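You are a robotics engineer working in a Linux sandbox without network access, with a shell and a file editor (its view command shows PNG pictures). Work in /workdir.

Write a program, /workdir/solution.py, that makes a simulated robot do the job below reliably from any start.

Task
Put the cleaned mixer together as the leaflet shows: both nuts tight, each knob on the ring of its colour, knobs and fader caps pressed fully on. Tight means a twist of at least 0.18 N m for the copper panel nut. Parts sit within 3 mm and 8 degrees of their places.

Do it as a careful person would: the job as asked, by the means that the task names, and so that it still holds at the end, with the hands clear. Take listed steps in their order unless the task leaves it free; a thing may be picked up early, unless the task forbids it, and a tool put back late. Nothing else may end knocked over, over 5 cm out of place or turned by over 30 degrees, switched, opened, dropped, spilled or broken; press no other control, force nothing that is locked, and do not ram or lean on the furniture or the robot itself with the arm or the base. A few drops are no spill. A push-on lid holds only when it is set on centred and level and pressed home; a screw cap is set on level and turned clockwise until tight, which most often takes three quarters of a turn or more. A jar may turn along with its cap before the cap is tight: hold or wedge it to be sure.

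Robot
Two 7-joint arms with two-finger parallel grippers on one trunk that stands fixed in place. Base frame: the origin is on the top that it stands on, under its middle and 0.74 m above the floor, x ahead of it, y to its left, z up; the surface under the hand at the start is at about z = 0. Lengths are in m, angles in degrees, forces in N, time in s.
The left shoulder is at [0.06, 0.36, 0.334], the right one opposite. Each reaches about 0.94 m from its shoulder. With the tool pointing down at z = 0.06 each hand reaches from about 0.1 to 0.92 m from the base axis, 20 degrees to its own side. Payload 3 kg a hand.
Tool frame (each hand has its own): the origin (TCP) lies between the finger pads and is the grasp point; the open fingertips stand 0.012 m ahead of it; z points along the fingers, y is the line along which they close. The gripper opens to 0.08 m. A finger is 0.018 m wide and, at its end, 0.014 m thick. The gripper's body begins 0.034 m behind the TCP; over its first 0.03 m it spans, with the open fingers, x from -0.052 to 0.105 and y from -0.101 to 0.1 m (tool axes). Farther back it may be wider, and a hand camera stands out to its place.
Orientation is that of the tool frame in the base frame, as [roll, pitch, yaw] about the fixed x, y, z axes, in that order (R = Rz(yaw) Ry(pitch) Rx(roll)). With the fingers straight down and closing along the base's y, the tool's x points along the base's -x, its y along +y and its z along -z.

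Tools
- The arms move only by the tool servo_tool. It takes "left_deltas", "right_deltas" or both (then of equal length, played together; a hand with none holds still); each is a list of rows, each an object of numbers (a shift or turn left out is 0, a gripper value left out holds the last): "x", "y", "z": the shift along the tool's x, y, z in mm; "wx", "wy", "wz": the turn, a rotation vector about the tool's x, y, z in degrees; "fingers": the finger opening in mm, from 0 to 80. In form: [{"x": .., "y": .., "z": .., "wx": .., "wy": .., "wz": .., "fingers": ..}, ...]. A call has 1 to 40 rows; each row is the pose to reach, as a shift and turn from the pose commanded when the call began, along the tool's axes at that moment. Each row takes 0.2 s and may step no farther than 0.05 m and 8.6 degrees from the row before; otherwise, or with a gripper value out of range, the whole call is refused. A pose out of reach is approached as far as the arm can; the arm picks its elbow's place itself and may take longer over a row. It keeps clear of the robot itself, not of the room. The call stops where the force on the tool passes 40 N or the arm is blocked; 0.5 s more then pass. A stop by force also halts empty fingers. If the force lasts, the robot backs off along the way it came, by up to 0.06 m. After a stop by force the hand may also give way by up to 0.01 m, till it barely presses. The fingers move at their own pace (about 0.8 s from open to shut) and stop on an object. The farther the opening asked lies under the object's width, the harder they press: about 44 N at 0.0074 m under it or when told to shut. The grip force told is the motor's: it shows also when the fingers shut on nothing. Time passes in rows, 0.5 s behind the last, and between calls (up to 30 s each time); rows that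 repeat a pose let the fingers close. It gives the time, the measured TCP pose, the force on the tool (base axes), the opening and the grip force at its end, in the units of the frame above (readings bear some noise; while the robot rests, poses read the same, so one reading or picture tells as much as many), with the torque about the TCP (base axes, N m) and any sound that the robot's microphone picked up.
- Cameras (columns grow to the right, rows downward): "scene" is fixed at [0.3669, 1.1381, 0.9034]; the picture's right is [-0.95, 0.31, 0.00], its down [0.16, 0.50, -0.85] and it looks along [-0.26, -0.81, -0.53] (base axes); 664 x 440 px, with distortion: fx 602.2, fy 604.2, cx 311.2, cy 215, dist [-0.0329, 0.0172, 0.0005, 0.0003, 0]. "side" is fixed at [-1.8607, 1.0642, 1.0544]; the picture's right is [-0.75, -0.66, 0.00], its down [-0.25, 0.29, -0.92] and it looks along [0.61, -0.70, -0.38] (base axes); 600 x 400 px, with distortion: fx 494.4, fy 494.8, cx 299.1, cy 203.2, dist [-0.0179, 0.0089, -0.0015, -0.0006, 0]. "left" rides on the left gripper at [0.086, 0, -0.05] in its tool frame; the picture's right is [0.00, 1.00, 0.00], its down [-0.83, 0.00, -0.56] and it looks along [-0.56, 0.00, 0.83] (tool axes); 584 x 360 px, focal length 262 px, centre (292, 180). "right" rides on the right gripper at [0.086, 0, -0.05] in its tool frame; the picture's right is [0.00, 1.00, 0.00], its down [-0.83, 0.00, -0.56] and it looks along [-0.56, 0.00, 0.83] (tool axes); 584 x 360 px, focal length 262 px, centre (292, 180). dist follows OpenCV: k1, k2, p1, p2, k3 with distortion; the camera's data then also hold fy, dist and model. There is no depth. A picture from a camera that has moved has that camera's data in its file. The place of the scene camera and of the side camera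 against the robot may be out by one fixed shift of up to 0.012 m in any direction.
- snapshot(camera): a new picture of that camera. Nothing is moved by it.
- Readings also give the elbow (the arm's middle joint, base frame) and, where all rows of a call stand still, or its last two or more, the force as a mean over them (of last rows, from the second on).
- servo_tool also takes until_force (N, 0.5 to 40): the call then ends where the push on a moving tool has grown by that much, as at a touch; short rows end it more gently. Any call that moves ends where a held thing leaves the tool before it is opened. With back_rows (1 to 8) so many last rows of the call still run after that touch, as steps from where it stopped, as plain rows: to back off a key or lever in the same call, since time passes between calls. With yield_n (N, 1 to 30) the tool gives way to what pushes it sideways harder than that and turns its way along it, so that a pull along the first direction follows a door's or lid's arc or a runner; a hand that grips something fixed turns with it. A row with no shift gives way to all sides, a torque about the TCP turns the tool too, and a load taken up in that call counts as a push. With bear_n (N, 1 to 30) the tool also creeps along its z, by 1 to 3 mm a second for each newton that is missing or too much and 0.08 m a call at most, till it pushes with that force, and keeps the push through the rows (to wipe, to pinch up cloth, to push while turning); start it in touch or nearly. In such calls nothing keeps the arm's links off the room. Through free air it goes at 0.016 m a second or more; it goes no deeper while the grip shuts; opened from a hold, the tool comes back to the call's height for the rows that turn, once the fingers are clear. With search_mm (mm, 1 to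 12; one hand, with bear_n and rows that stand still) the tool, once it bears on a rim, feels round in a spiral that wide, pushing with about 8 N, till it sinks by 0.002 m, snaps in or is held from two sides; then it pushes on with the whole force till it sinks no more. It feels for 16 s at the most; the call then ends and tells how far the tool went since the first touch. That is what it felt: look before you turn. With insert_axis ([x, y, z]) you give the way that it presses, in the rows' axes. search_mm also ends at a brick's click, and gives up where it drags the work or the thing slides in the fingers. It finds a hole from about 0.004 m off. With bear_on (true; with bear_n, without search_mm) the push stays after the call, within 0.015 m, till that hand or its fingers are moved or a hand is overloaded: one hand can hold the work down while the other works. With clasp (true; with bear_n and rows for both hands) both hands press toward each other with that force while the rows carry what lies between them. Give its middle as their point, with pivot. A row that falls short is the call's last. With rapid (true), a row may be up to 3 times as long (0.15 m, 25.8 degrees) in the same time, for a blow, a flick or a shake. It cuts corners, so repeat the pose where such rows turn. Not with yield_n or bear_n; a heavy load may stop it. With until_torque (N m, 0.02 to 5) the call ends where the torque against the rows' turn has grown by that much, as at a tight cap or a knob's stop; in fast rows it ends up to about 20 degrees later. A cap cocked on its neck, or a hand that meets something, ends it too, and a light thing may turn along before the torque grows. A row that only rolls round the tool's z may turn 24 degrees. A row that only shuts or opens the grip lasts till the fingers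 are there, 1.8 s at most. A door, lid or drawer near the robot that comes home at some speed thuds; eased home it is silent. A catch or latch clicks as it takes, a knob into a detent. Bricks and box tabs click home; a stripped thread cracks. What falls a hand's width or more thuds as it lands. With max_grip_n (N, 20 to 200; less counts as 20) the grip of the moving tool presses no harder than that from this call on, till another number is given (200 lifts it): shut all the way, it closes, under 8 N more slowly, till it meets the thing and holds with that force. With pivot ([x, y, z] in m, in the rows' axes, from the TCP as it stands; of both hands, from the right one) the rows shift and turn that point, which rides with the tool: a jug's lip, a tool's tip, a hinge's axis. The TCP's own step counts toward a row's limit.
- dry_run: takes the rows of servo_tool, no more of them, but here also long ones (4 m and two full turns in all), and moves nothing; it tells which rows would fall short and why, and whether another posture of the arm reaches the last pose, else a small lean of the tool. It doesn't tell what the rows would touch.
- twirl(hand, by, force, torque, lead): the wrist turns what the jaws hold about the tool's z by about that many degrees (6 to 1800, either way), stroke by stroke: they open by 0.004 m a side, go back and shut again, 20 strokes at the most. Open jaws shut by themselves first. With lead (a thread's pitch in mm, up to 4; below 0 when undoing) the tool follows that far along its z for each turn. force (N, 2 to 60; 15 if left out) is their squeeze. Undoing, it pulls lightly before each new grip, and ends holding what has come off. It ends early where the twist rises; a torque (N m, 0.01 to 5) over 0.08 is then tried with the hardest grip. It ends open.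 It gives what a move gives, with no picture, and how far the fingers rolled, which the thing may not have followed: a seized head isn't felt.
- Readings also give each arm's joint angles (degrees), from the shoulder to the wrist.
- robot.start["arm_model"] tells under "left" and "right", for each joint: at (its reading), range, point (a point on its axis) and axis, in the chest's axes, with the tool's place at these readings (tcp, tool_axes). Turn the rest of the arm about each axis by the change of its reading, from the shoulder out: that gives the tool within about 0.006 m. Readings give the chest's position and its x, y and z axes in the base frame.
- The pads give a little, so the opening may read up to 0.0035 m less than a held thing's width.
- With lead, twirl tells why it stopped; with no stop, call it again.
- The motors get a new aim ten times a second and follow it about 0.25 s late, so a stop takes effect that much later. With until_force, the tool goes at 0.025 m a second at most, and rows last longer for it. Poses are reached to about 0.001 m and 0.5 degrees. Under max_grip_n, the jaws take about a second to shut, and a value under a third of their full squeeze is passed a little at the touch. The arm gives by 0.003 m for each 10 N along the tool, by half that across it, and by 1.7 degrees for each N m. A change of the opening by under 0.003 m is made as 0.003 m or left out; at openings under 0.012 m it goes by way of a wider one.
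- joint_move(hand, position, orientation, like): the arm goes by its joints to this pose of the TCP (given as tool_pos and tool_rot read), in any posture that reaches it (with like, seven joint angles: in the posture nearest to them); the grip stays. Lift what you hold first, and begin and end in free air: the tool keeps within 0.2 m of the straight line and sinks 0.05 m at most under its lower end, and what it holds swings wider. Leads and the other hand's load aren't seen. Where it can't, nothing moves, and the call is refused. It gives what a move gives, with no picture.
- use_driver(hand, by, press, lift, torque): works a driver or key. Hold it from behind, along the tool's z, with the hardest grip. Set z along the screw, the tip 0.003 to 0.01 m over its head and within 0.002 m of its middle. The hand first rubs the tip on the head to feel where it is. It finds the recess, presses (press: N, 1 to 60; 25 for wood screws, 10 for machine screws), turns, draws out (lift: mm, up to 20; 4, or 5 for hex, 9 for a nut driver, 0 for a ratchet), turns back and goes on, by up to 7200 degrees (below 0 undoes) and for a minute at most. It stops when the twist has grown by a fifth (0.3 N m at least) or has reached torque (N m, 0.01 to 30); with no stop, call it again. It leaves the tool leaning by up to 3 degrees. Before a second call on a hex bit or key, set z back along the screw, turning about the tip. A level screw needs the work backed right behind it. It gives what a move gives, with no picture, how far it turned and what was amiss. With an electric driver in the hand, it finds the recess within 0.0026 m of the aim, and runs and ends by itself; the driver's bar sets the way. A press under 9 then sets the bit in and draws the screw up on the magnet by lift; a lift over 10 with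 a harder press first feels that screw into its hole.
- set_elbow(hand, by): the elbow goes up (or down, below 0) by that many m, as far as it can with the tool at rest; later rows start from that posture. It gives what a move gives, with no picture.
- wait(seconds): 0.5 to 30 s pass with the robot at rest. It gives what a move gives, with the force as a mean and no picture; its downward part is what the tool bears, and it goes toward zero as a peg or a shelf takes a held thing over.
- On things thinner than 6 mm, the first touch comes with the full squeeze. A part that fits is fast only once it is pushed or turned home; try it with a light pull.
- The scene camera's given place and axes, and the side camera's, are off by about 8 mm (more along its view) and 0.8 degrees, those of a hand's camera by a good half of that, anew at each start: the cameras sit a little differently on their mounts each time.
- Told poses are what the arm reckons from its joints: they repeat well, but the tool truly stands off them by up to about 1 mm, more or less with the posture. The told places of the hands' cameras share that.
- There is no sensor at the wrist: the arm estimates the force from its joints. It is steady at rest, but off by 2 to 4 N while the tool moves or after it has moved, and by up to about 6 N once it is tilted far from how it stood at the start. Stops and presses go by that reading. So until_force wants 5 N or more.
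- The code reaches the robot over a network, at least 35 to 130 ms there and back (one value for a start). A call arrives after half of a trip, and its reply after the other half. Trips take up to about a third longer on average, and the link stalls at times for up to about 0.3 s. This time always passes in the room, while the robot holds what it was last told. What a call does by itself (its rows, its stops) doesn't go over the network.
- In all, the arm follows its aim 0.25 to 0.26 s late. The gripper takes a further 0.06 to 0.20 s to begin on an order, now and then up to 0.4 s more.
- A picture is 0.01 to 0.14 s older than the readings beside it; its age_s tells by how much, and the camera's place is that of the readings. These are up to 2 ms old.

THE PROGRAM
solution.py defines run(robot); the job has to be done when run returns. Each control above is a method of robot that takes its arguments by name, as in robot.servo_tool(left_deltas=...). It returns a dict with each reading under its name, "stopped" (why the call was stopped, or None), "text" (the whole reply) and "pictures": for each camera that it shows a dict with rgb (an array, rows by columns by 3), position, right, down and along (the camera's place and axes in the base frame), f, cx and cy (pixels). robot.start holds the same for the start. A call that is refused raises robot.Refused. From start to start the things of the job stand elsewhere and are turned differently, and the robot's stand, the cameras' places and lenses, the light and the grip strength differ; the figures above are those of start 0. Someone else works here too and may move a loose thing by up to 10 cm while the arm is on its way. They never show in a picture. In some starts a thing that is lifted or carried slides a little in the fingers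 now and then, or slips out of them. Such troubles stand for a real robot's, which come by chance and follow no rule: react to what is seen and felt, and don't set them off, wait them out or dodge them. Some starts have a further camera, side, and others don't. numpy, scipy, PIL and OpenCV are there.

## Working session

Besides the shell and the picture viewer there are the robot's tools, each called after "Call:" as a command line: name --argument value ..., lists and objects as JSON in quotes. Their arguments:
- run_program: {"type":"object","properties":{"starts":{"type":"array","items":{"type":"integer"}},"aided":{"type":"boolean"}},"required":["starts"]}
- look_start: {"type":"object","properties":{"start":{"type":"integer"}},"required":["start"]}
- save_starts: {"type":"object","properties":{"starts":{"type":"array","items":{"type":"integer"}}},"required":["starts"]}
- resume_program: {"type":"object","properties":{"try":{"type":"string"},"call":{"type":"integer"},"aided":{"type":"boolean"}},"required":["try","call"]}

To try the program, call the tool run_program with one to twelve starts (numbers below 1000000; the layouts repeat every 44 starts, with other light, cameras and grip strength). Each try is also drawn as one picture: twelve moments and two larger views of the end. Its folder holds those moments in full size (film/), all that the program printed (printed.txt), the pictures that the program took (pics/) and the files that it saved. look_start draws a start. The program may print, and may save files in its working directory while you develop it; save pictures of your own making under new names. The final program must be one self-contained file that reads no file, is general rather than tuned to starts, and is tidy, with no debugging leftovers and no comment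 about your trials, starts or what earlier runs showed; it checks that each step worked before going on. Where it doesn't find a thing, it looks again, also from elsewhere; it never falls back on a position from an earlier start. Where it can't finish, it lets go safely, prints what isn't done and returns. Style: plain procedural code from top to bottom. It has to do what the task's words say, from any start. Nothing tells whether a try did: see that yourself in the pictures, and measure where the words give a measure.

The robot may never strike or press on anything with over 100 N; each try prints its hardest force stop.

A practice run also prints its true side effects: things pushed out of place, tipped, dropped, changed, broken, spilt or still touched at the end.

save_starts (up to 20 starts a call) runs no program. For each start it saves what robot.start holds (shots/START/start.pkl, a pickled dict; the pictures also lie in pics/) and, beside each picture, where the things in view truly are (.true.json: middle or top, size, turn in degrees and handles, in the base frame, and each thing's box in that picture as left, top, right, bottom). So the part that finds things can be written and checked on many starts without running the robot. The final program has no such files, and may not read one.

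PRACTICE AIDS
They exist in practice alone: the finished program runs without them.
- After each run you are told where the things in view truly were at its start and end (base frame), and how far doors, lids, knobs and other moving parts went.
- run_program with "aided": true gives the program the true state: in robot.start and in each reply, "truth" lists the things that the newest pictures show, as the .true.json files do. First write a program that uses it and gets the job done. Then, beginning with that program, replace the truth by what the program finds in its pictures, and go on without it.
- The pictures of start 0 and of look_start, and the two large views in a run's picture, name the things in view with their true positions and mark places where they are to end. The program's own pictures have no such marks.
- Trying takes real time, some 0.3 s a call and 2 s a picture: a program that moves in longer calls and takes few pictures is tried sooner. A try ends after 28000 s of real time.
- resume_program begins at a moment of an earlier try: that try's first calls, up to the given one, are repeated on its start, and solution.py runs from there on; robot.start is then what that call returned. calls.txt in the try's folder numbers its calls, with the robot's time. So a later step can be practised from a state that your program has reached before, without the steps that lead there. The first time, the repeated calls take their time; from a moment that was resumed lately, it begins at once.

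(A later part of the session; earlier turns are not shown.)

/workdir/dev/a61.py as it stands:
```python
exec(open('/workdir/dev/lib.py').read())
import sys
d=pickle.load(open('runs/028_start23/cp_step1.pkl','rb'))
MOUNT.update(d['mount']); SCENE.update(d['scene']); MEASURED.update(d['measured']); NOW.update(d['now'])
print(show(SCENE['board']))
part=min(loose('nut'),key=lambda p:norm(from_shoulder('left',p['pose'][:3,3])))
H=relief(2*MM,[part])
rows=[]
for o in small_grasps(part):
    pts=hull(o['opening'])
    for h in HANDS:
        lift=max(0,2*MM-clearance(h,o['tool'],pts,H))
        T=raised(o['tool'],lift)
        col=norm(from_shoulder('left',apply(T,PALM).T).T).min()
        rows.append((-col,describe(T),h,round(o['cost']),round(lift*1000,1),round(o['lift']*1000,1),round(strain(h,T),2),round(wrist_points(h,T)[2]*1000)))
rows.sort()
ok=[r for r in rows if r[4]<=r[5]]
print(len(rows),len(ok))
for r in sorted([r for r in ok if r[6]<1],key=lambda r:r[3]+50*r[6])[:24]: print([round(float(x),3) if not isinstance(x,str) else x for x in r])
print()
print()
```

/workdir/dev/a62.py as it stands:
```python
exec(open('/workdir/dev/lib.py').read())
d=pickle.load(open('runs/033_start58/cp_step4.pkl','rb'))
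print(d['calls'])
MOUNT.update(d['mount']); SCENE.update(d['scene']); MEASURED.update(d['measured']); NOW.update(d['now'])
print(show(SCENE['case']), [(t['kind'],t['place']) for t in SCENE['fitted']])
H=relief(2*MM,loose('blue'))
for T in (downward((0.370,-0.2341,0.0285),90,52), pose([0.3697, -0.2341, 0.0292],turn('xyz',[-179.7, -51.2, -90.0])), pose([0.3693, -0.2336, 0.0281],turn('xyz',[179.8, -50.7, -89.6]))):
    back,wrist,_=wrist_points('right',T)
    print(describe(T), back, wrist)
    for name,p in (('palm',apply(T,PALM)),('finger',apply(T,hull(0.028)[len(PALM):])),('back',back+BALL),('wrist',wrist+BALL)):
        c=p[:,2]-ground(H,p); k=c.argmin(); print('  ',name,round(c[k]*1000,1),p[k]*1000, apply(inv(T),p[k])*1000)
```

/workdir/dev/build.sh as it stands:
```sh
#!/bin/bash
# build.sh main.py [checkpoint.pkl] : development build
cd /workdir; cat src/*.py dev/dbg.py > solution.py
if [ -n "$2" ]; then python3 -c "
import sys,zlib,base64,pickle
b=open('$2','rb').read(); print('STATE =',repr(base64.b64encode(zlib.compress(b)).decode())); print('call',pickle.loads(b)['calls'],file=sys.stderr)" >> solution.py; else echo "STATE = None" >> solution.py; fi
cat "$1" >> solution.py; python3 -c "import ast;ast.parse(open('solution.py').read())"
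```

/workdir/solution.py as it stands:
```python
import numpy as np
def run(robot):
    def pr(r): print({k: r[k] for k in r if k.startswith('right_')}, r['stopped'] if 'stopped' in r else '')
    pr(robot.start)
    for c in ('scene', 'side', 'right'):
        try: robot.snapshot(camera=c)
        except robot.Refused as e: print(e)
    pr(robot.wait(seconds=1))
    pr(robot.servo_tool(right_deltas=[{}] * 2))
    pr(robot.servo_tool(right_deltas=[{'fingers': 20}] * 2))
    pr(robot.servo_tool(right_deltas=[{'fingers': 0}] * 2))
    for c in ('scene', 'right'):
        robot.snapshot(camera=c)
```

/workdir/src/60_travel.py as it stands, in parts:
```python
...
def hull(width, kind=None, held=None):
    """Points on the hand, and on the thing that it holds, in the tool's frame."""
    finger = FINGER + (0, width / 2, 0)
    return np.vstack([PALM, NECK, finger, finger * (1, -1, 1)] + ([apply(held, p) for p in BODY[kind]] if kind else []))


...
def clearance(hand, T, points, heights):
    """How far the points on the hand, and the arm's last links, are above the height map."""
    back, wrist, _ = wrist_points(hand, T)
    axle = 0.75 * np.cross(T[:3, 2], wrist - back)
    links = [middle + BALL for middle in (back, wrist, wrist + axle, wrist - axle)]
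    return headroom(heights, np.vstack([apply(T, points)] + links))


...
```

```bash
cd /workdir && cat src/85_large.py src/90_small.py
```

```text
# ------------------------------------------------------------------ cards and panel

def check_hold(robot, grasp, thing):
    """Measures how a card or the panel hangs in the fingers; tells whether it was seen."""
    hand, model = grasp['hand'], MODEL[thing['kind']]
    view, expected = look(robot, hand), tool(hand) @ grasp['held']
    T, share = fit([view], model, expected, (3, 3, 3, 5, 5, 3), (8, 5, 3, 2))
    if share < 0.8:
        starts = [tool(hand) @ pose((x, 0, z), turn('y', angle)) @ grasp['held']
                  for x in (-4 * MM, 4 * MM) for z in (0, 5 * MM) for angle in (0, -8, 8, -16, 16)]
        starts += [tool(hand) @ pose(rot=turn('x', angle)) @ grasp['held'] for angle in (-5, 5, -10, 10)]
        T, share = max([(T, share)] + [fit([view], model, S, (5, 3, 5, 5, 8, 3), (10, 8, 5, 3, 2)) for S in starts], key=lambda r: r[1])
    note('in hand', six_of(inv(expected) @ T) * [1000, 1000, 1000, 57.3, 57.3, 57.3], round(share, 2), check(thing['kind'], T))
    if share > 0.45:
        grasp['held'] = inv(tool(hand)) @ T
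    return share > 0.45


def hover(robot, grasp, thing, seat):
    """Brings the held card or panel level and square, just over its seat, until a last look finds it so."""
    hand = grasp['hand']
    for _ in range(4):
        if not still_held(robot, grasp) or not check_hold(robot, grasp, thing):
            return False
        goal = raised(seat, 0.025) @ inv(grasp['held'])
        if tilt_of(goal @ pose(rot=DOWN)) > 28:
            return False
        if np.less(gap(tool(hand), goal), (2.5 * MM, 1)).all():
            return not settle(robot, hand, goal)
        move(robot, {hand: raised(goal, max(0, tool(hand)[2, 3] - goal[2, 3]))}, 0.01)
        lower(robot, hand, goal, 0.005)
    return False


def lower_into(robot, grasp, thing, seat):
    """Takes the held card or panel to its seat and lets it down onto it; tells whether it is down."""
    hand = grasp['hand']
    for shift in ((0, 0), (0, 0), (1, 1), (-1, -1), (1, -1), (-1, 1)):
        move(robot, {hand: raised(tool(hand), 0.035)}, 0.008)
        if not still_held(robot, grasp):
            return False
        check_hold(robot, grasp, thing)
        aim = seat @ pose((*np.multiply(shift, 0.8 * MM), 0))
        if not carry(robot, grasp, thing, raised(aim, 0.025) @ inv(grasp['held'])) or not hover(robot, grasp, thing, aim):
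            return False
        goal = aim @ inv(grasp['held'])
        lower(robot, hand, raised(goal, 0.017), 0.004)
        height = lower(robot, hand, goal, MM, 3 * MM)
        note('down to %.1f' % (height / MM))
        if height < 2.5 * MM or not holding(hand):
            return still_held(robot, grasp)
    return False


def give_back(robot, grasp, thing):
    """Lays the panel on its strips again, or a card where it was taken from; if it has slipped, notes where."""
    hand = grasp['hand']
    if holding(hand):
        rise(robot, hand, 0.03)
        check_hold(robot, grasp, thing)
        place = SCENE['rest'] if thing['kind'] == 'panel' else squared('cap', thing['pose'], UP)
        if place[2, 3] < PANEL_Z + 0.003 and carry(robot, grasp, thing, raised(place, 0.03) @ inv(grasp['held'])):
            check_hold(robot, grasp, thing)
            goal = place @ inv(grasp['held'])
            move(robot, {hand: raised(goal, tool(hand)[2, 3] - goal[2, 3])}, 0.01)
            lower(robot, hand, goal, 0.002, 3 * MM)
        else:
            put_under(robot, grasp, thing)
    T = tool(hand) @ grasp['held']
    thing['pose'] = raised(T, min(0, ground(relief(without=[thing]), T[:3, 3]) + 0.002 - T[2, 3]))
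    let_go(robot, grasp, grasp['opening'] - grasp['width'])


def is_seated(robot, hand, thing, seat):
    """Looks whether the card or panel lies in its seat, and notes its pose."""
    model = MODEL[thing['kind']]
    for distance, pitch in ((0.17 if thing['kind'] == 'card' else 0.21, 20), (0.2, 30)):
        T, share = fit([view_of(robot, hand, seat[:3, 3], distance, 0, pitch)], model, seat, (10, 10, 5, 5, 5, 5))
        worst = norm(apply(T, model['edges'][:, :3]) - apply(seat, model['edges'][:, :3])).max()
        note('seated?', thing['kind'], show(T), 'seat', show(seat), round(share, 2), 'worst %.1f' % (worst / MM), check(thing['kind'], T))
        thing['pose'] = T if share > 0.6 else seat
        if share > 0.6 and worst < 3.5 * MM:
            return True
    return False


def fit_card(robot, place):
    near = apply(SCENE['board'], (0, -0.3, 0))
    for _ in range(8):
        if not SCENE['cards'] and not find_cards(robot, near):
            return False
        card = min(SCENE['cards'], key=lambda c: c.get('trouble', 0) + gap(c['pose'], SCENE['case'])[0])
        grasp = pick_up(robot, card, seat_on(SCENE['case'], 'card', place))
        if isinstance(grasp, dict):
            hand = grasp['hand']
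            seat = seat_on(MEASURED[hand], 'card', place)
            if lower_into(robot, grasp, card, seat):
                let_go(robot, grasp, grasp['opening'] - grasp['width'])
                if is_seated(robot, hand, card, seat):
                    note_fitted(card, place)
                    return True
            else:
                give_back(robot, grasp, card)
            check_cards(robot, hand)
        near = card['pose'][:3, 3]
        card.update(trouble=card.get('trouble', 0) + (grasp == 'blocked'), failed=[])
        if grasp != 'blocked' or card['trouble'] > 1:
            forget(card)
            find_cards(robot, near, len(SCENE['cards']) + 1)
    return False


def check_cards(robot, hand):
    """After a mishap: measures the case again, and counts a card that has left its pins as loose."""
    before = MEASURED[hand]
    measure_case(robot, hand)
    MEASURED[OTHER[hand]] = MEASURED[hand] @ inv(before) @ MEASURED[OTHER[hand]]
    for card in SCENE['fitted']:
        if not is_seated(robot, hand, card, seat_on(MEASURED[hand], 'card', card['place'])):
            forget(card)
            SCENE['cards'].append(card)


def fit_cards(robot):
    for _ in range(7):
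        empty = [(0, y) for y in reversed(CHANNELS) if not is_fitted('card', (0, y))]
        if not empty or not fit_card(robot, empty[0]):
            return not empty
    return False


def fit_panel(robot):
    """Seats the panel. If it won't go on, it is laid aside again while the cards are checked."""
    panel = SCENE['panel']
    for _ in range(8):
        aside = gap(panel['pose'], SCENE['case'])[0] > 0.2
        grasp = pick_up(robot, panel, seat_on(SCENE['case'], 'panel', (0, 0)))
        if isinstance(grasp, dict):
            hand = grasp['hand']
            seat = seat_on(MEASURED[hand], 'panel', (0, 0))
            if aside and lower_into(robot, grasp, panel, seat):
                let_go(robot, grasp, grasp['opening'] - grasp['width'])
                if is_seated(robot, hand, panel, seat):
                    note_fitted(panel, (0, 0))
                    return True
            else:
                give_back(robot, grasp, panel)
        panel['failed'] = []
        if not find_panel(robot, hand_for(panel['pose'][:3, 3] + (0, 0.1, 0))):
            return False
        if isinstance(grasp, dict) and gap(panel['pose'], SCENE['case'])[0] > 0.2:
            check_cards(robot, hand)
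            if not fit_cards(robot):
                return False
    return False


# ------------------------------------------------------------------ nuts, knobs and caps

TIGHT = 0.2         # N m
NUT_GRIP = 32       # N; at this squeeze the fingers slip round a nut before they overtighten it
NUT_OPENING = 31 * MM
ON_TOP = {'nut': 10 * MM, 'blue': 7.5 * MM, 'white': 7.5 * MM, 'cap': 5 * MM}       # a part that rests higher has not gone on
PROBES = sorted(((1.5 * (x + y % 2 / 2) * MM, 1.3 * y * MM, 0) for x in range(-2, 3) for y in range(-2, 3)),
                key=lambda p: np.hypot(0.8 * p[0], p[1]) - 0.01 * p[0])[:19]                      # spots to try, in the tool's frame
DOUBTS = []         # what is on, but not surely tight or home


def check_small_hold(view, grasp, part):
    """Corrects how high a small part sits in the fingers; tells whether it is still about where it was gripped."""
    expected = view['tool'] @ grasp['held']
    T, share = fit([view], MARK[part['kind']], expected, (0.3, 0.3, 3, 0.1, 0.1, 0.1))
    sunk = (expected - T)[2, 3]
    LOG[-1].update(held=grasp['held'], kind=part['kind'])
    note('in hand', part['kind'], (T - expected)[:3, 3] / MM, round(share, 2), check(part['kind'], T))
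    if share < 0.4 or not -2 * MM < sunk < 3.5 * MM:
        return False
    grasp['held'] = inv(view['tool']) @ T
    return True


def aim_small(robot, grasp, part, place):
    """Takes the held part over its place and looks at both; gives the tool's pose for the part home, or None."""
    hand, kind = grasp['hand'], part['kind']
    if not carry(robot, grasp, part, raised(tool_at_seat(hand, kind, grasp['held'], seat_on(SCENE['case'], kind, place)), 0.03)):
        return None
    view = look(robot, hand)
    held = apply(inv(SCENE['case']), (tool(hand) @ grasp['held'])[:3, 3]) + np.outer((-0.6, 0.6), SIZE[kind])
    case, share = fit([view], mixer_model([held]), SCENE['case'], (8, 8, 2, 0.3, 0.3, 3), (12, 8, 5, 3, 2))
    note('mixer', show(case), round(share, 2))
    grasp['mixer lost'] = share < 0.6
    if grasp['mixer lost'] or not check_small_hold(view, grasp, part):
        return None
    note_case(case)
    return tool_at_seat(hand, kind, grasp['held'], pose(seat_on(case, kind, place)[:3, 3], SCENE['case'][:3, :3]))


def twist(robot, hand, degrees, rows, **options):
    """Turns the tool clockwise; tells whether the torque stopped it."""
    reply = servo(robot, {hand: [{'wz': angle} for angle in np.linspace(0, degrees, rows + 1)[1:].tolist()]}, **options)
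    return 'torque' in (reply['stopped'] or '')


def thread_takes(robot, hand):
    """Gives the nut its first stroke and tells, by a light pull, whether the thread has taken."""
    move(robot, {hand: raised(tool(hand), -MM)}, MM)
    twist(robot, hand, STROKE, 8)
    start = tool(hand)
    move(robot, {hand: raised(start, 7 * MM)}, MM, until_force=7)
    note('pulled up %.1f' % ((tool(hand) - start)[2, 3] / MM))
    return (tool(hand) - start)[2, 3] < 4 * MM and holding(hand)


def bring_on(robot, grasp, part, place):
    """Lowers the held part onto its stud, shaft or lever, and tries round the spot while it lands on top.
    Gives the tool's pose for the part home, or None."""
    hand, kind = grasp['hand'], part['kind']
    for probes in (PROBES[:7], PROBES[:1] + PROBES[7:]):
        goal = aim_small(robot, grasp, part, place)
        if goal is None:
            return None
        settle(robot, hand, raised(goal, tool(hand)[2, 3] - goal[2, 3]))
        lower(robot, hand, raised(goal, 0.016), 0.004)
        for k, probe in enumerate(probes):
            aim = goal @ pose(probe)
            if k:
                clear = max(tool(hand)[2, 3] - goal[2, 3], ON_TOP[kind] + 2 * MM) + 2.5 * MM
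                move(robot, {hand: [raised(tool(hand), goal[2, 3] + clear - tool(hand)[2, 3]), raised(aim, clear)]}, 0.01)
            height = lower(robot, hand, aim, MM, 4 * MM)
            note('rests at %.1f' % (height / MM), np.array(probe[:2]) / MM)
            if not holding(hand):
                return None
            if height < ON_TOP[kind] and (kind != 'nut' or thread_takes(robot, hand)):
                return aim
    return None


def is_on(views, kind, place):
    """Whether the views show the top of a part of the kind at that place of the mixer."""
    seat = seat_on(SCENE['case'], kind, place)
    fits = [fit([view], MARK[kind], seat, (2, 2, 0.5, 0.1, 0.1, 2), (4, 3, 2)) for view in views]
    note('  on?', kind, place, [(round(share, 2), round(gap(T, seat)[0] / MM, 1)) for T, share in fits])
    return any(share > 0.5 and gap(T, seat)[0] < 3 * MM for T, share in fits)


def view_mixer(robot, hand):
    """Two views of the closed mixer, from which its pose is brought up to date."""
    views = [view_of(robot, hand, apply(SCENE['case'], (0.03, 0, 0.03)), 0.18, 0, pitch) for pitch in (30, 12)]
    case, share = fit(views, mixer_model(), SCENE['case'], (8, 8, 1, 0.3, 0.3, 3))
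    note('mixer', show(case), round(share, 2))
    if share > 0.6:
        note_case(case)
    return views


def snapped(since):
    return any('snap' in sound for sound in HEARD[since:])


def press_home(robot, grasp, part, place):
    """Puts a knob or cap on and presses till it snaps, if need be with the fingertips on its top."""
    hand, kind, since = grasp['hand'], part['kind'], len(HEARD)
    goal = bring_on(robot, grasp, part, place)
    if goal is None:
        return False
    for force in (20, 28, 30):
        if not snapped(since):
            servo(robot, {hand: [{}] * 5}, bear_n=force)
    note('pressed to %.1f' % ((tool(hand)[2, 3] - goal[2, 3]) / MM), HEARD[since:])
    let_go(robot, grasp)
    top = downward((goal @ grasp['held'])[:3, 3] + (0, 0, SIZE[kind][2] / 2 + 0.012), yaw_of(SCENE['case']))
    for force in (28, 34):
        if not snapped(since):
            move(robot, {hand: raised(top, 0.02)}, 0.02, 0)
            grip(robot, hand, 0)
            lower(robot, hand, top, 0.002, 3 * MM)
            move(robot, {hand: raised(top, -0.014)}, MM, until_force=force)
            note('fingertip press', HEARD[since:])
            rise(robot, hand, 0.04)
    if not snapped(since):
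        if not is_on(view_mixer(robot, hand), kind, place):
            return False
        DOUBTS.append(f'the {NAMES[kind]} at {place} mm was not heard to snap home')
    return True


def is_tight(robot, hand):
    """Takes the nut anew, arriving clockwise so that the wrist's friction is settled, and tries its torque."""
    servo(robot, {hand: [{'wz': angle} for angle in (-20, -40, -60, -55, -50)] + [{'wz': -50, 'fingers': 0}] * 3})
    tight = holding(hand) and twist(robot, hand, 50, 20, until_torque=TIGHT)
    grip(robot, hand, NUT_OPENING)
    return tight


def screw_on(robot, grasp, nut, place):
    """Puts a nut on its stud, runs it down the thread of about six turns and goes on till it is tight."""
    hand = grasp['hand']
    goal = bring_on(robot, grasp, nut, place)
    if goal is None:
        return False
    home = downward((goal @ grasp['held'])[:3, 3] + (0, 0, 7.5 * MM), yaw_of(SCENE['case']) - STROKE / 2)
    angles = np.linspace(0, -STROKE, 5).tolist()
    stroke = [{'wz': a} for a in angles[1:]] + [{'wz': a, 'fingers': 0} for a in angles[::-1]] + [{'fingers': NUT_OPENING / MM}]
    grip(robot, hand, NUT_OPENING)
    for k in range(14):
        settle(robot, hand, raised(home, max(0, 5 - k) * MM))
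        servo(robot, {hand: stroke * (4 if k < 6 else 2)}, max_grip_n=NUT_GRIP)
        if k >= 6 and is_tight(robot, hand):
            note('tight at round', k)
            break
    else:
        DOUBTS.append(f'the nut at {place} mm was not felt to be tight')
    let_go(robot, grasp, 4 * MM)
    return True


def clear_round(robot, part):
    """Takes away the nearest neighbour of a part that the hand cannot get at; tells whether there was one."""
    for other in sorted(SCENE['loose'], key=lambda p: gap(p['pose'], part['pose'])[0])[1:4]:
        grasp = gap(other['pose'], part['pose'])[0] < 0.11 and pick_up(robot, other, None)
        if isinstance(grasp, dict):
            set_down(robot, grasp, other)
            return True
    return False


def ease(part):
    column = min(norm(from_shoulder(hand, part['pose'][:3, 3])) for hand in HANDS)
    return part.get('trouble', 0) + 3 * (part['sure'] < 0.45) + tilt_of(part['pose']) / 360 - column


def fit_small(robot, kind, place):
    """Fits a loose part of the kind. One that lies or hangs awkwardly is first stood up on the board."""
    near = SCENE['case'][:3, 3] - (0.17, 0, 0)
    for _ in range(24):
        if not loose(kind) and not find_part(robot, kind, near):
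            return False
        part = min(loose(kind), key=ease)
        TAG[0] = kind
        grasp = pick_up(robot, part, seat_on(SCENE['case'], kind, place))
        near = part['pose'][:3, 3]
        if isinstance(grasp, dict):
            hand = grasp['hand']
            if grasp['straight'] and (screw_on if kind == 'nut' else press_home)(robot, grasp, part, place):
                note_fitted(part, place)
                return True
            standing = holding(hand) and set_down(robot, grasp, part)
            near = tool(hand)[:3, 3]
            if grasp.get('mixer lost'):
                find_mixer(robot, hand)
            if standing:
                continue
        if grasp in ('blocked', 'missed'):
            part.update(trouble=part.get('trouble', 0) + 1, failed=[])
            if any(not other.get('trouble') for other in loose(kind)) or (part['trouble'] == 1 and clear_round(robot, part)):
                continue
        note('lost', kind, 'near', near)
        if grasp == 'gone' and part.get('seen again'):
            SCENE['ghosts'].append(part['pose'])
        forget(part)
        look_round(robot, kind, near)
        for other in loose(kind):
            other['seen again'] = other.get('seen again') or gap(other['pose'], part['pose'])[0] < 8 * MM
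    return False
```

```bash
cd /workdir && cat >> dev/a62.py <<'EOF'
    print('  all', round(clearance('right',T,hull(0.028),H)*1000,1))
EOF
python3 dev/a62.py | grep all; python3 dev/a61.py | head -12; dev/build.sh dev/empty.py runs/033_start58/cp_step4.pkl
```

```text
  all -18.0
  all -15.4
  all -15.4
(364.6 0.3 30.0 | yaw 0.1 tilt 0.0)
4656 1620
[-0.094, '(158 280 22.5 yaw 0 pitch 48)', 'left', 280.0, 11.8, 14.1, 0.94, 230.0]
[-0.094, '(158 280 22.5 yaw 0 pitch 48)', 'right', 280.0, 11.8, 14.1, 0.94, 622.0]
[-0.1, '(147 274 30.8 yaw -90 pitch 55)', 'left', 467.0, 14.8, 15.0, 0.67, 246.0]
[-0.096, '(147 274 28.5 yaw -90 pitch 52)', 'left', 466.0, 12.2, 15.0, 0.85, 235.0]
[-0.094, '(147 274 28.6 yaw -90 pitch 50)', 'left', 465.0, 12.1, 14.0, 0.97, 227.0]
[-0.101, '(148 274 30.8 yaw -75 pitch 55)', 'left', 489.0, 14.8, 15.0, 0.62, 257.0]
[-0.1, '(147 274 30.8 yaw -90 pitch 55)', 'left', 487.0, 14.8, 15.0, 0.67, 246.0]
[-0.099, '(147 276 30.8 yaw -90 pitch 55)', 'left', 487.0, 11.5, 12.0, 0.74, 244.0]
[-0.098, '(147 271 28.5 yaw -90 pitch 52)', 'left', 486.0, 15.3, 17.0, 0.78, 237.0]
[-0.096, '(153 280 27.3 yaw 0 pitch 52)', 'left', 483.0, 10.9, 11.0, 0.86, 239.0]call 290
```

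Call:
resume_program --try "033_start58" --call 290

```text
start 58: the program ran to its end; ended at 1088 s after 185 calls; force stops 0; side effects: none; picture: runs/035_start58/film.png
truly, at the start (base frame, m): channel card middle [0.42, -0.17, 0.031], turned -90.0 degrees; channel card middle [0.37, -0.236, 0.031], turned -88.0 degrees; channel card middle [0.394, -0.37, 0.031], turned 39.0 degrees; mixer panel middle [0.41, 0.26, 0.04], turned -90.0 degrees; copper panel nut middle [0.215, 0.281, 0.019], turned -55.0 degrees; copper panel nut middle [0.189, 0.141, 0.007], turned -166.0 degrees; blue knob middle [0.169, -0.265, 0.009], turned 37.0 degrees; white knob middle [0.298, 0.163, 0.021], turned -23.0 degrees; fader cap middle [0.253, -0.359, 0.02], turned 126.0 degrees; blue knob middle [0.239, 0.168, 0.021], turned 13.0 degrees; white knob middle [0.186, -0.01, 0.009], turned 26.0 degrees; fader cap middle [0.18, -0.208, 0.008], turned -42.0 degrees; blue knob middle [0.251, 0.115, 0.021], turned -19.0 degrees; white knob middle [0.185, -0.06, 0.009], turned -35.0 degrees; fader cap middle [0.249, -0.147, 0.02], turned 163.0 degrees; mixer leaflet middle [0.639, -0.028, 0.133], turned -91.0 degrees
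truly, at the end (base frame, m): channel card middle [0.416, 0.056, 0.049], turned -90.0 degrees; channel card middle [0.416, 0.0, 0.049], turned -90.0 degrees; channel card middle [0.414, -0.055, 0.049], turned -90.0 degrees; mixer panel middle [0.415, 0.001, 0.068], turned -91.0 degrees; copper panel nut middle [0.482, 0.091, 0.062], turned -165.0 degrees; copper panel nut middle [0.48, -0.091, 0.062], turned -157.0 degrees; blue knob middle [0.454, 0.055, 0.065], turned -113.0 degrees; white knob middle [0.419, 0.0, 0.065], turned -36.0 degrees; fader cap middle [0.376, 0.056, 0.064], turned -90.0 degrees; blue knob middle [0.454, 0.0, 0.065], turned -7.0 degrees; white knob middle [0.419, 0.056, 0.065], turned 11.0 degrees; fader cap middle [0.376, 0.001, 0.064], turned 89.0 degrees; blue knob middle [0.452, -0.055, 0.065], turned -27.0 degrees; white knob middle [0.417, -0.055, 0.065], turned -51.0 degrees; fader cap middle [0.374, -0.055, 0.064], turned -91.0 degrees; work shorts middle [0.228, -0.82, 0.003], its own corners (two of the hem, then the upper outer ends) [[-0.01, -0.503, 0.006], [-0.009, -1.137, 0.006], [0.47, -1.018, 0.007], [0.469, -0.625, 0.011]], the middle of its top edge [0.47, -0.82, 0.002], 100% lying open
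The mixer is put together.
```

```bash
cd /workdir && python3 dev/strip.py /tmp/final.py; cat dev/strip.py; cat dev/header.txt; awk 'length>120' /tmp/final.py | wc -l; awk 'length>124 {print FILENAME": "FNR": "length}' /tmp/final.py | wc -l; cat > dev/lint.py <<'EOF'
import ast,sys,builtins
src=open(sys.argv[1]).read(); tree=ast.parse(src)
top=set()
for n in tree.body:
    if isinstance(n,ast.FunctionDef): top.add(n.name)
    elif isinstance(n,(ast.Import,ast.ImportFrom)): top|={(a.asname or a.name).split('.')[0] for a in n.names}
    elif isinstance(n,ast.Assign):
        for t in n.targets: top|={m.id for m in ast.walk(t) if isinstance(m,ast.Name)}
loads={n.id for n in ast.walk(tree) if isinstance(n,ast.Name) and isinstance(n.ctx,ast.Load)}
print('unused globals',sorted(top-loads-{'run'}))
for f in tree.body:
    if isinstance(f,ast.FunctionDef):
        st={n.id for n in ast.walk(f) if isinstance(n,ast.Name) and isinstance(n.ctx,ast.Store)}|{a.arg for n in ast.walk(f) if isinstance(n,ast.arguments) for a in n.args+([n.vararg] if n.vararg else [])+([n.kwarg] if n.kwarg else [])}|{n.name for n in ast.walk(f) if isinstance(n,(ast.FunctionDef,ast.ExceptHandler)) and n is not f and n.name}
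        ld={n.id for n in ast.walk(f) if isinstance(n,ast.Name) and isinstance(n.ctx,ast.Load)}
        if st-ld-{'_'}: print(f.name,'unused',st-ld-{'_'})
        if ld-st-top-set(dir(builtins)): print(f.name,'UNDEFINED',ld-st-top-set(dir(builtins)))
        if st&top: print(f.name,'shadows',st&top)
EOF
python3 dev/lint.py /tmp/final.py
```

```text
1885 lines; longest 162
"""Builds the final program from src/ without the development hooks."""
import glob, re, ast, sys
text = ''.join(open(f).read().strip('\n') + '\n\n\n' for f in sorted(glob.glob('/workdir/src/*.py')))
for a, b in (("    if not SCENE['loose']: # dev\n        survey(robot)\n", "    survey(robot)\n"),
             ("if not MEASURED and not prepare(robot)", "if not prepare(robot)"),
             ("if not is_fitted('panel', (0, 0)) and not fit_panel(robot)", "if not fit_panel(robot)")):
    assert a in text, a
    text = text.replace(a, b)
hook = re.compile(r'(?<![\w_])(note|trace|record|checkpoint|dump|begin)\(|TAG\[0\]|LOG\[-1\]|# dev')
lines = [l for l in text.split('\n') if not hook.search(l)]
text = re.sub(r'\n{4,}', '\n\n\n', '\n'.join(lines)).rstrip('\n') + '\n'
text = open('/workdir/dev/header.txt').read() + text
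ast.parse(text)
open(sys.argv[1] if len(sys.argv) > 1 else '/workdir/solution.py', 'w').write(text)
print(len(text.split('\n')), 'lines; longest', max(map(len, text.split('\n'))))
"""Puts the mixer together: three cards, the panel, two nuts, six knobs and three fader caps, in that order.

All things are found with the hand cameras, by fitting their known shapes to the pictures. Each part is looked at
again before it is gripped and once more in the fingers, and each step is checked by sight, touch or sound.
"""
55
37
unused globals ['LYING']
lean_and_roll shadows {'lean'}
match shadows {'ground'}
```

```bash
cd /workdir && cat src/30_vision.py
```

```text
# ------------------------------------------------------------------ cameras

CAMERA = pose((0.086, 0, -0.05), np.array([[0, 1, 0], [-0.8264, 0, -0.5631], [-0.5631, 0, 0.8264]]).T)
MOUNT = {}      # per hand: where its camera really sits against its told pose
LIGHT = np.array([1, 1, 1]) / 3
GREEN = np.array([-1.0, 1, 0])
BLUE = np.array([-1.0, 0, 1])


def viewpoint(target, distance, yaw, pitch):
    """Tool pose from which the hand's camera looks at the target."""
    T = downward((0, 0, 0), yaw, pitch)
    return pose(np.asarray(target) - apply(T @ CAMERA, (0, 0, distance))) @ T


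def develop(raw):
    """The picture smoothed, and once more on a scale of light on which blur shifts no edge."""
    raw = np.asarray(raw, np.float32)
    return {'rgb': cv2.GaussianBlur(raw, (0, 0), 0.6), 'light': cv2.GaussianBlur((raw / 140) ** 1.5 * 140, (0, 0), 0.6)}


def look(robot, hand):
    pic = robot.snapshot(camera=hand)['pictures'][hand]
    axes = Rotation.from_matrix(np.array([pic['right'], pic['down'], pic['along']]).T).as_matrix()
    view = {'hand': hand, 'told': pose(pic['position'], axes), 'f': pic['f'], 'tool': tool(hand),
            'centre': np.array([pic['cx'], pic['cy']]) - 0.5, 'opening': opening(hand), **develop(pic['rgb'])}
    record(view, pic)
    return view


def eye(view):
    return view['told'] @ MOUNT[view['hand']]


def project(view, points, camera=None):
    q = apply(inv(eye(view) if camera is None else camera), points)
    return q[..., :2] / np.maximum(q[..., 2:], 1e-3) * view['f'] + view['centre']


def on_level(view, pixels, z):
    """Where the rays through the pixels meet the level z."""
    E, uv = eye(view), (np.asarray(pixels) - view['centre']) / view['f']
    rays = np.concatenate([uv, np.ones(uv.shape[:-1] + (1,))], -1) @ E[:3, :3].T
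    return E[:3, 3] + rays * (z - E[2, 3]) / np.minimum(rays[..., 2:], -0.05)


def sample(image, pixels):
    uv = np.asarray(pixels, np.float32)
    grid = uv if uv.ndim == 3 else uv.reshape(1, -1, 2)
    out = cv2.remap(image, grid[..., 0], grid[..., 1], cv2.INTER_LINEAR, borderMode=cv2.BORDER_REPLICATE)
    return out.reshape(uv.shape[:-1] + image.shape[2:])


def in_frame(view, pixels, margin=3):
    return ((pixels > margin) & (pixels < np.array(view['rgb'].shape[1::-1]) - 1 - margin)).all(-1)


def box(x, y, z):
    """A box from its three ranges in mm."""
    return np.array([x, y, z], float).T * MM


def screened(origin, points, boxes):
    """Which of the points cannot be seen from the origin for the boxes."""
    hidden = np.zeros(len(points), bool)
    rays = points - origin
    rays = np.where(np.abs(rays) < 1e-9, 1e-9, rays)
    for low, high in boxes:
        a, b = (low - origin) / rays, (high - origin) / rays
        enter, leave = np.minimum(a, b).max(1), np.maximum(a, b).min(1)
        hidden |= (enter < leave) & (leave > 0) & (enter < 1 - 0.5 * MM / norm(rays))
    return hidden


def finger_boxes(width, margin=0.0):
    w = width / MM / 2
    return [box((-x - margin, x + margin), sorted((s * (w + y0 - margin), s * (w + y1 + margin))), (z0, z1 + margin))
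            for s in (-1, 1) for x, y0, y1, z0, z1 in ((9, 0, 14, -10, 12), (10.5, 3, 21, -22, -10), (11, 3, 27, -40, -22))]


def visible(view, points):
    T = inv(view['tool'])
    behind = screened(apply(T, eye(view)[:3, 3]), apply(T, points), finger_boxes(view['opening'], 1.5))
    return in_frame(view, project(view, points)) & ~behind


# ------------------------------------------------------------------ fitting outlines to pictures
# An outline has one row per edge point: place (3), outward normal (3), the colour weights that are
# higher inside than outside (3), and how far a wall hangs below it (negative: skip it if the wall shows).

def rectangle(x, y, z, colour, wall=0.0, step=5):
    rows = []
    for k, normal in enumerate((-1, 1)):
        for t in np.linspace(y[0] + 2, y[1] - 2, max(2, int((y[1] - y[0]) / step))):
            rows.append([x[k], t, z, normal, 0, 0])
        for t in np.linspace(x[0] + 2, x[1] - 2, max(2, int((x[1] - x[0]) / step))):
            rows.append([t, y[k], z, 0, normal, 0])
    return np.array([np.r_[np.multiply(r[:3], MM), r[3:], colour, wall * MM] for r in rows])


def circle(x, y, z, radius, colour, count, wall=0.0):
    """With a negative radius the normals point inwards."""
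    angles = np.arange(count) * 2 * np.pi / count
    return np.array([np.r_[np.array([x + radius * c, y + radius * s, z]) * MM, c, s, 0, colour, wall * MM]
                     for c, s in zip(np.cos(angles), np.sin(angles))])


def strongest_edge(profiles, offsets, reach):
    """Per profile, the offset (pixels) and height of its steepest fall."""
    fall = profiles[:, :-4] - profiles[:, 4:]
    offsets = offsets[2:-2]
    k = np.argmax((fall * (1 - 0.4 * (offsets / reach) ** 2))[:, 1:-1], 1) + 1
    a, b, c = (fall[np.arange(len(k)), k + i] for i in (-1, 0, 1))
    return offsets[k] + 0.5 * np.clip(0.5 * (a - c) / np.minimum(a - 2 * b + c, -1e-6), -1, 1), b


def find_edges(view, model, T, reach):
    """Looks across the model's edges; gives their points, the pixels found, the normals there, and which were found."""
    edges, origin = model['edges'], apply(inv(T), eye(view)[:3, 3])
    points, normals = edges[:, :3].copy(), edges[:, 3:6]
    wall = np.where(((origin - points) * normals).sum(1) > 0, edges[:, 9], 0)
    points[:, 2] -= wall
    keep = (wall >= 0) & ~screened(origin, points + normals * 0.6 * MM, model['boxes']) & visible(view, apply(T, points))
    points, normals, colours = points[keep], normals[keep], edges[keep, 6:9]
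    if not keep.any():
        return points, np.zeros((0, 2)), np.zeros((0, 2)), np.zeros(0, bool)
    at = project(view, apply(T, points))
    along = unit(project(view, apply(T, points + np.cross(normals, UP) * 0.1 * MM)) - at)
    across = along[:, ::-1] * (1, -1)
    across *= np.sign(((project(view, apply(T, points + normals * 0.1 * MM)) - at) * across).sum(1))[:, None]
    offsets = np.arange(-reach - 1.5, reach + 1.6, 0.5)
    profiles = (sample(view['light'], at[:, None] + across[:, None] * offsets[:, None]) * colours[:, None]).sum(2)
    offset, height = strongest_edge(profiles, offsets, reach)
    return points, at + across * offset[:, None], across, height > 5


def misses(view, hits, T, camera=None):
    points, pixels, across, _ = hits
    return ((project(view, apply(T, points), camera) - pixels) * across).sum(1)


def fit(views, model, T, slack, reaches=(8, 5, 3, 2), finder=find_edges):
    """Moves pose T, held back by the slack (mm and degrees, own axes), until the model's edges lie on
    those in the views. Gives the pose and the share of the visible edge points that agree."""
    prior, stiffness = inv(T), 0.5 / np.r_[np.multiply(slack[:3], MM), np.radians(slack[3:])]
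    for reach in reaches:
        hits = [finder(view, model, T, reach) for view in views]
        found = np.concatenate([h[3] for h in hits])
        if found.sum() < 8:
            return T, 0.0
        for _ in range(3):
            r, *moved = [np.concatenate([misses(view, h, T @ nudge(d)) for view, h in zip(views, hits)])
                         for d in np.vstack([np.zeros(6), np.eye(6) * 1e-6])]
            J = (np.array(moved) - r).T / 1e-6
            weight = found / (1 + (r / max(0.4, reach / 3 - 0.3)) ** 2)
            H = J.T @ (J * weight[:, None]) + np.diag(stiffness ** 2)
            T = T @ nudge(-np.linalg.solve(H, J.T @ (weight * r) + stiffness ** 2 * six_of(prior @ T)))
    return T, np.mean(found & (np.abs(r) < 1.0))


def match(view, model, z, count=1):
    """Rough poses, with their scores, where the model's picture from above fits the level z."""
    cell = 2.5 * MM
    middle = on_level(view, view['centre'], z)
    xs, ys = (middle[i] + np.arange(-150, 151) * cell for i in (0, 1))
    ground = np.stack(np.broadcast_arrays(xs[None], ys[:, None], z), -1)
    pixels = project(view, ground)
    image = model['channels'](sample(cv2.GaussianBlur(view['rgb'], (0, 0), 1), pixels)).astype(np.float32)
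    image[~in_frame(view, pixels)] = 0
    half = int(model['radius'] / cell)
    grid = np.stack(np.meshgrid(*[np.arange(-half, half + 1) * cell / MM] * 2), -1)
    best, best_yaw = np.full((301 - 2 * half,) * 2, -1.0), np.zeros((301 - 2 * half,) * 2)
    for yaw in range(-180, 180, 4):
        local = grid @ turn('z', yaw)[:2, :2]
        pattern = model['pattern'](local[..., 0], local[..., 1]).astype(np.float32)
        score = cv2.matchTemplate(image, pattern, cv2.TM_CCORR) / np.maximum(pattern, 0).sum()
        best_yaw[score > best] = yaw
        best = np.maximum(best, score)
    results = []
    for _ in range(count):
        row, col = np.unravel_index(np.argmax(best), best.shape)
        T = pose((xs[col + half], ys[row + half], z), turn('z', best_yaw[row, col]))
        results.append((T, best[row, col]))
        local = apply(inv(T), ground[half:-half, half:-half])
        best[(np.abs(local[..., :2]) < model['size']).all(-1)] = -1
    return results
```

```bash
cd /workdir && awk 'length>120 && !/(note|record|checkpoint)\(/ {print substr(FILENAME,5,2)":"FNR": "$0}' src/*.py
```

```text
20:62:         rows.append(dict(zip(('x', 'y', 'z', 'wx', 'wy', 'wz'), np.r_[d[:3] / MM, np.degrees(vector)].tolist()), **extra))
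20:114:         if not stop or 'its limit' in stop or 'blocked' in stop or height < 2.5 * MM or before - tool(hand)[2, 3] < 1.5 * MM:
30:78:             for s in (-1, 1) for x, y0, y1, z0, z1 in ((9, 0, 14, -10, 12), (10.5, 3, 21, -22, -10), (11, 3, 27, -40, -22))]
30:123:     keep = (wall >= 0) & ~screened(origin, points + normals * 0.6 * MM, model['boxes']) & visible(view, apply(T, points))
40:78:                        [rectangle((x - 8, x + 8), (-7.5, 7.5), 12, np.array([0, -1.0, 1]), wall=-1) for x in (WHITE_X, BLUE_X)]),
40:92:     T, share = max((fit([view], PANEL, rough @ pose((0, y * MM, 0)), FREE, (6, 4, 3, 2, 2)) for y in CHANNELS), key=lambda r: r[1])
45:9: SEAT_Z = {'card': PCB, 'panel': 24 * MM, 'nut': 31 * MM, 'blue': 35 * MM, 'white': 35 * MM, 'cap': 34 * MM}     # in the case's frame
45:11: CASE_BODY = [box((-85, 85), (-105, 105), (-18, -15))] + [box((x - 7, x + 7), (-80, 80), (-18, 0)) for x in (-PIN_X, PIN_X)] + \
45:15: FIXTURES = {'board': [box((-205, 105), (-400, 400), (-30, -18))], 'case': CASE_BODY, 'rest': [box((-75, 75), (-90, 90), (-14, -2))],
45:72:     return max((fit(views, model, rough @ pose((0, y * MM, 0)), (20, 20, 1, 0.1, 0.1, 10)) for y in shifts), key=lambda r: r[1])
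50:27:         u, v = (np.linspace(-n / 2, n / 2, 2 * round(n / step) + 1)[1::2] for n in (size[(k + 1) % 3], size[(k + 2) % 3]))
50:32:                     rows.append(np.r_[np.roll([side * size[k] / 2, a, b], k) * MM, side * np.eye(3)[k], (u[1] - u[0]) * (v[1] - v[0]), shows])
50:50: NUT_FACES = {angle: {'edges': np.vstack([MARK['nut']['edges'], circle(0, 0, z, 11.7, np.array([1, -0.5, -0.5]), 20)]), 'boxes': []}
50:74:     shapes = [apply(SCENE['panel']['pose'], circle(x, y, 0, 14, LIGHT, 16)[:, :3]) for x in (BLUE_X, WHITE_X) for y in CHANNELS]
50:83:     """For the picture's patch round a part: how much each pixel speaks for its body, its mark and its slot, and whether it counts."""
50:92:         rays = apply(inv(SCENE['board']), np.vstack([eye(view)[:3, 3], pixel_rays(view, pixels.reshape(-1, 2), depth - 8 * MM)]))
50:111:             slot = ramp(rgb[..., 0] / (cv2.morphologyEx(rgb[..., 0], cv2.MORPH_CLOSE, narrow) + 1), 0.85, 0.65) * ramp(near, 0.5, 0.6)
50:112:         mark = ramp(shine / (level + 8), 1.25, 1.9) * ramp(cv2.dilate(near, wide), 0.2, 0.4) * ramp(rgb[..., 2] / rgb[..., 1], 0.8, 0.9)
50:131:     return (area * values[:, np.arange(len(skin)), np.int32(skin[:, 7])]).sum(1) / total, (area * values[..., 3]).sum(1) / total
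50:154:         return [turn('z', yaw) @ turn(axis, angle) for axis, angle, span in (('x', 0, 180), ('x', 180, 180), ('x', 90, 360), ('y', 90, 360))
50:167:     cv2.fillConvexPoly(outside, cv2.convexHull(np.int32(np.round(project(view, apply(T, skin[:, :3])) - patch['corner']))), 0)
50:193:     starts = [pose((*centre[:2], floor - (skin[:, :3] @ rot[2]).min()), rot) for rot in ways_to_lie(kind)] + [part['pose']]
50:196:     fine = [improve(score, T, spread, 12, 48) for _, T in rough[:3] for spread in ((1, 1, 1, 2, 2, 8), (2, 2, 3, 16, 16, 12))]
50:222:     places = np.stack(np.broadcast_arrays(*[middle[i] + np.expand_dims(np.arange(-230, 231) * cell, i) for i in (0, 1)], z), -1)
50:228:     own = np.float32(ramp(hue, least - 0.03, least + 0.03) * ramp(hue - around, 0.02, 0.08) * ~accounted_for(view, pixels))
60:14:                  [lattice((x, x), (-102, 102), (z, z), 12) for x, z in ((-28, -60), (28, -60), (-33, -100), (33, -100))])
60:82:     """Frees a hand that has stopped short: upwards, outwards from a column that is near, or else upright and forwards."""
70:39:         move(robot, {hand: viewpoint((0.44, y, 0), 0.37, 0, pitch) for hand, y in zip(HANDS, (left, right))}, fingers=0.08)
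70:68:             views.append(view_of(robot, hand, panel[:3, 3] + SIDE[hand] * aside * turn('z', yaw)[:, 1], 0.21, yaw, pitch))
70:106:     return abs(apply(inv(SCENE['board']), place)[1]) < 0.52 and place[0] > 0.03 and apply(inv(SCENE['leaflet']), place)[0] < -0.01 \
70:113:         if visible(view, apply(card['pose'], CARD['edges'][:, :3])).mean() > 0.9 and card_near(view, card['pose']) is None:
70:118:             if T is not None and in_work_area(T[:3, 3]) and all(gap(T, c['pose'])[0] > 0.015 for c in SCENE['cards'] + SCENE['fitted']):
70:127:         add_cards(view_of(robot, hand_for(target), (*target[:2], BOARD_Z), 0.3, yaw, pitch), (BOARD_Z, BOARD_Z + RIM_Z - 0.01))
70:148:     sighted = [(score, kind, place, view) for view in views for kind in sorted(kinds) for score, place in spots(view, kind, z)]
70:153:         if abs(level - z) > 0.016 or not in_work_area(place) or any(norm((p['pose'][:3, 3] - place)[:2]) < 0.014 for p in taken):
70:163:         if part['sure'] > (0.6 if haunted else SURE) and all(part['kind'] == sought != p['kind'] and p['sure'] < part['sure'] + 0.1 for p in rivals):
80:26:     """A card is held by its middle pot, or by that pot's shaft where there is little room, and the panel by a handle."""
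80:28:         holds = [(abs(pitch) * 2 + yaw / 20, 14, 30, downward((WHITE_X * MM, 0, (15 + abs(pitch) / 8) * MM), yaw, pitch))
80:30:         holds += [(150 + abs(yaw) / 4, 5.5, 18, downward((WHITE_X * MM, 0, 27 * MM), yaw)) for yaw in range(-180, 180, 30)]
80:32:         holds = [(yaw / 4 - y / 10, 9, 30, downward((0, y * MM, 24 * MM), yaw)) for yaw in (0, 180) for y in (92.5, -92.5)]
80:57:         for pitch, flat in [(pitch, False) for pitch in PITCHES if skew < 35] + [(pitch, True) for pitch in FLAT_PITCHES]:
80:63:                 cost = 4 * (11 - play) + (0.5 * width / MM if straight else 100 + later + 0.3 * abs(pitch) + 1.5 * skew + 0.75 * shift ** 2)
80:67:                 grasps.append({'cost': cost, 'tool': T, 'held': inv(T) @ gripped, 'width': width - MM, 'opening': span + play * MM,
80:81:     ranked = [(option['cost'] + effort(hand, option['tool']), hand, option) for option in options if option['cost'] < 1000 for hand in option.get('hands', HANDS)]
80:170:     costs = 100 * norm(places - part['pose'][:3, 3]) + 1500 * (np.maximum(room - ground(free, places), 0) + np.maximum(radius - column, 0))
80:179:         for place_cost, place in free_places(part, *((0.13, 0.33) if cost > 90 or abs(pitch) > 30 else (0.06, 0.3))) if cost < 1000 else ():
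80:183:                 options.append({'cost': cost + 0.3 * place_cost, 'tool': pose(np.r_[place[:2], BOARD_Z] - offset) @ T, 'held': held,
85:14:         T, share = max([(T, share)] + [fit([view], model, S, (5, 3, 5, 5, 8, 3), (10, 8, 5, 3, 2)) for S in starts], key=lambda r: r[1])
85:46:         if not carry(robot, grasp, thing, raised(aim, 0.025) @ inv(grasp['held'])) or not hover(robot, grasp, thing, aim):
90:8: ON_TOP = {'nut': 10 * MM, 'blue': 7.5 * MM, 'white': 7.5 * MM, 'cap': 5 * MM}       # a part that rests higher has not gone on
90:10:                 key=lambda p: np.hypot(0.8 * p[0], p[1]) - 0.01 * p[0])[:19]                      # spots to try, in the tool's frame
90:30:     if not carry(robot, grasp, part, raised(tool_at_seat(hand, kind, grasp['held'], seat_on(SCENE['case'], kind, place)), 0.03)):
90:73:                 move(robot, {hand: [raised(tool(hand), goal[2, 3] + clear - tool(hand)[2, 3]), raised(aim, clear)]}, 0.01)
90:148:     stroke = [{'wz': a} for a in angles[1:]] + [{'wz': a, 'fingers': 0} for a in angles[::-1]] + [{'fingers': NUT_OPENING / MM}]
90:200:             if any(not other.get('trouble') for other in loose(kind)) or (part['trouble'] == 1 and clear_round(robot, part)):
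```

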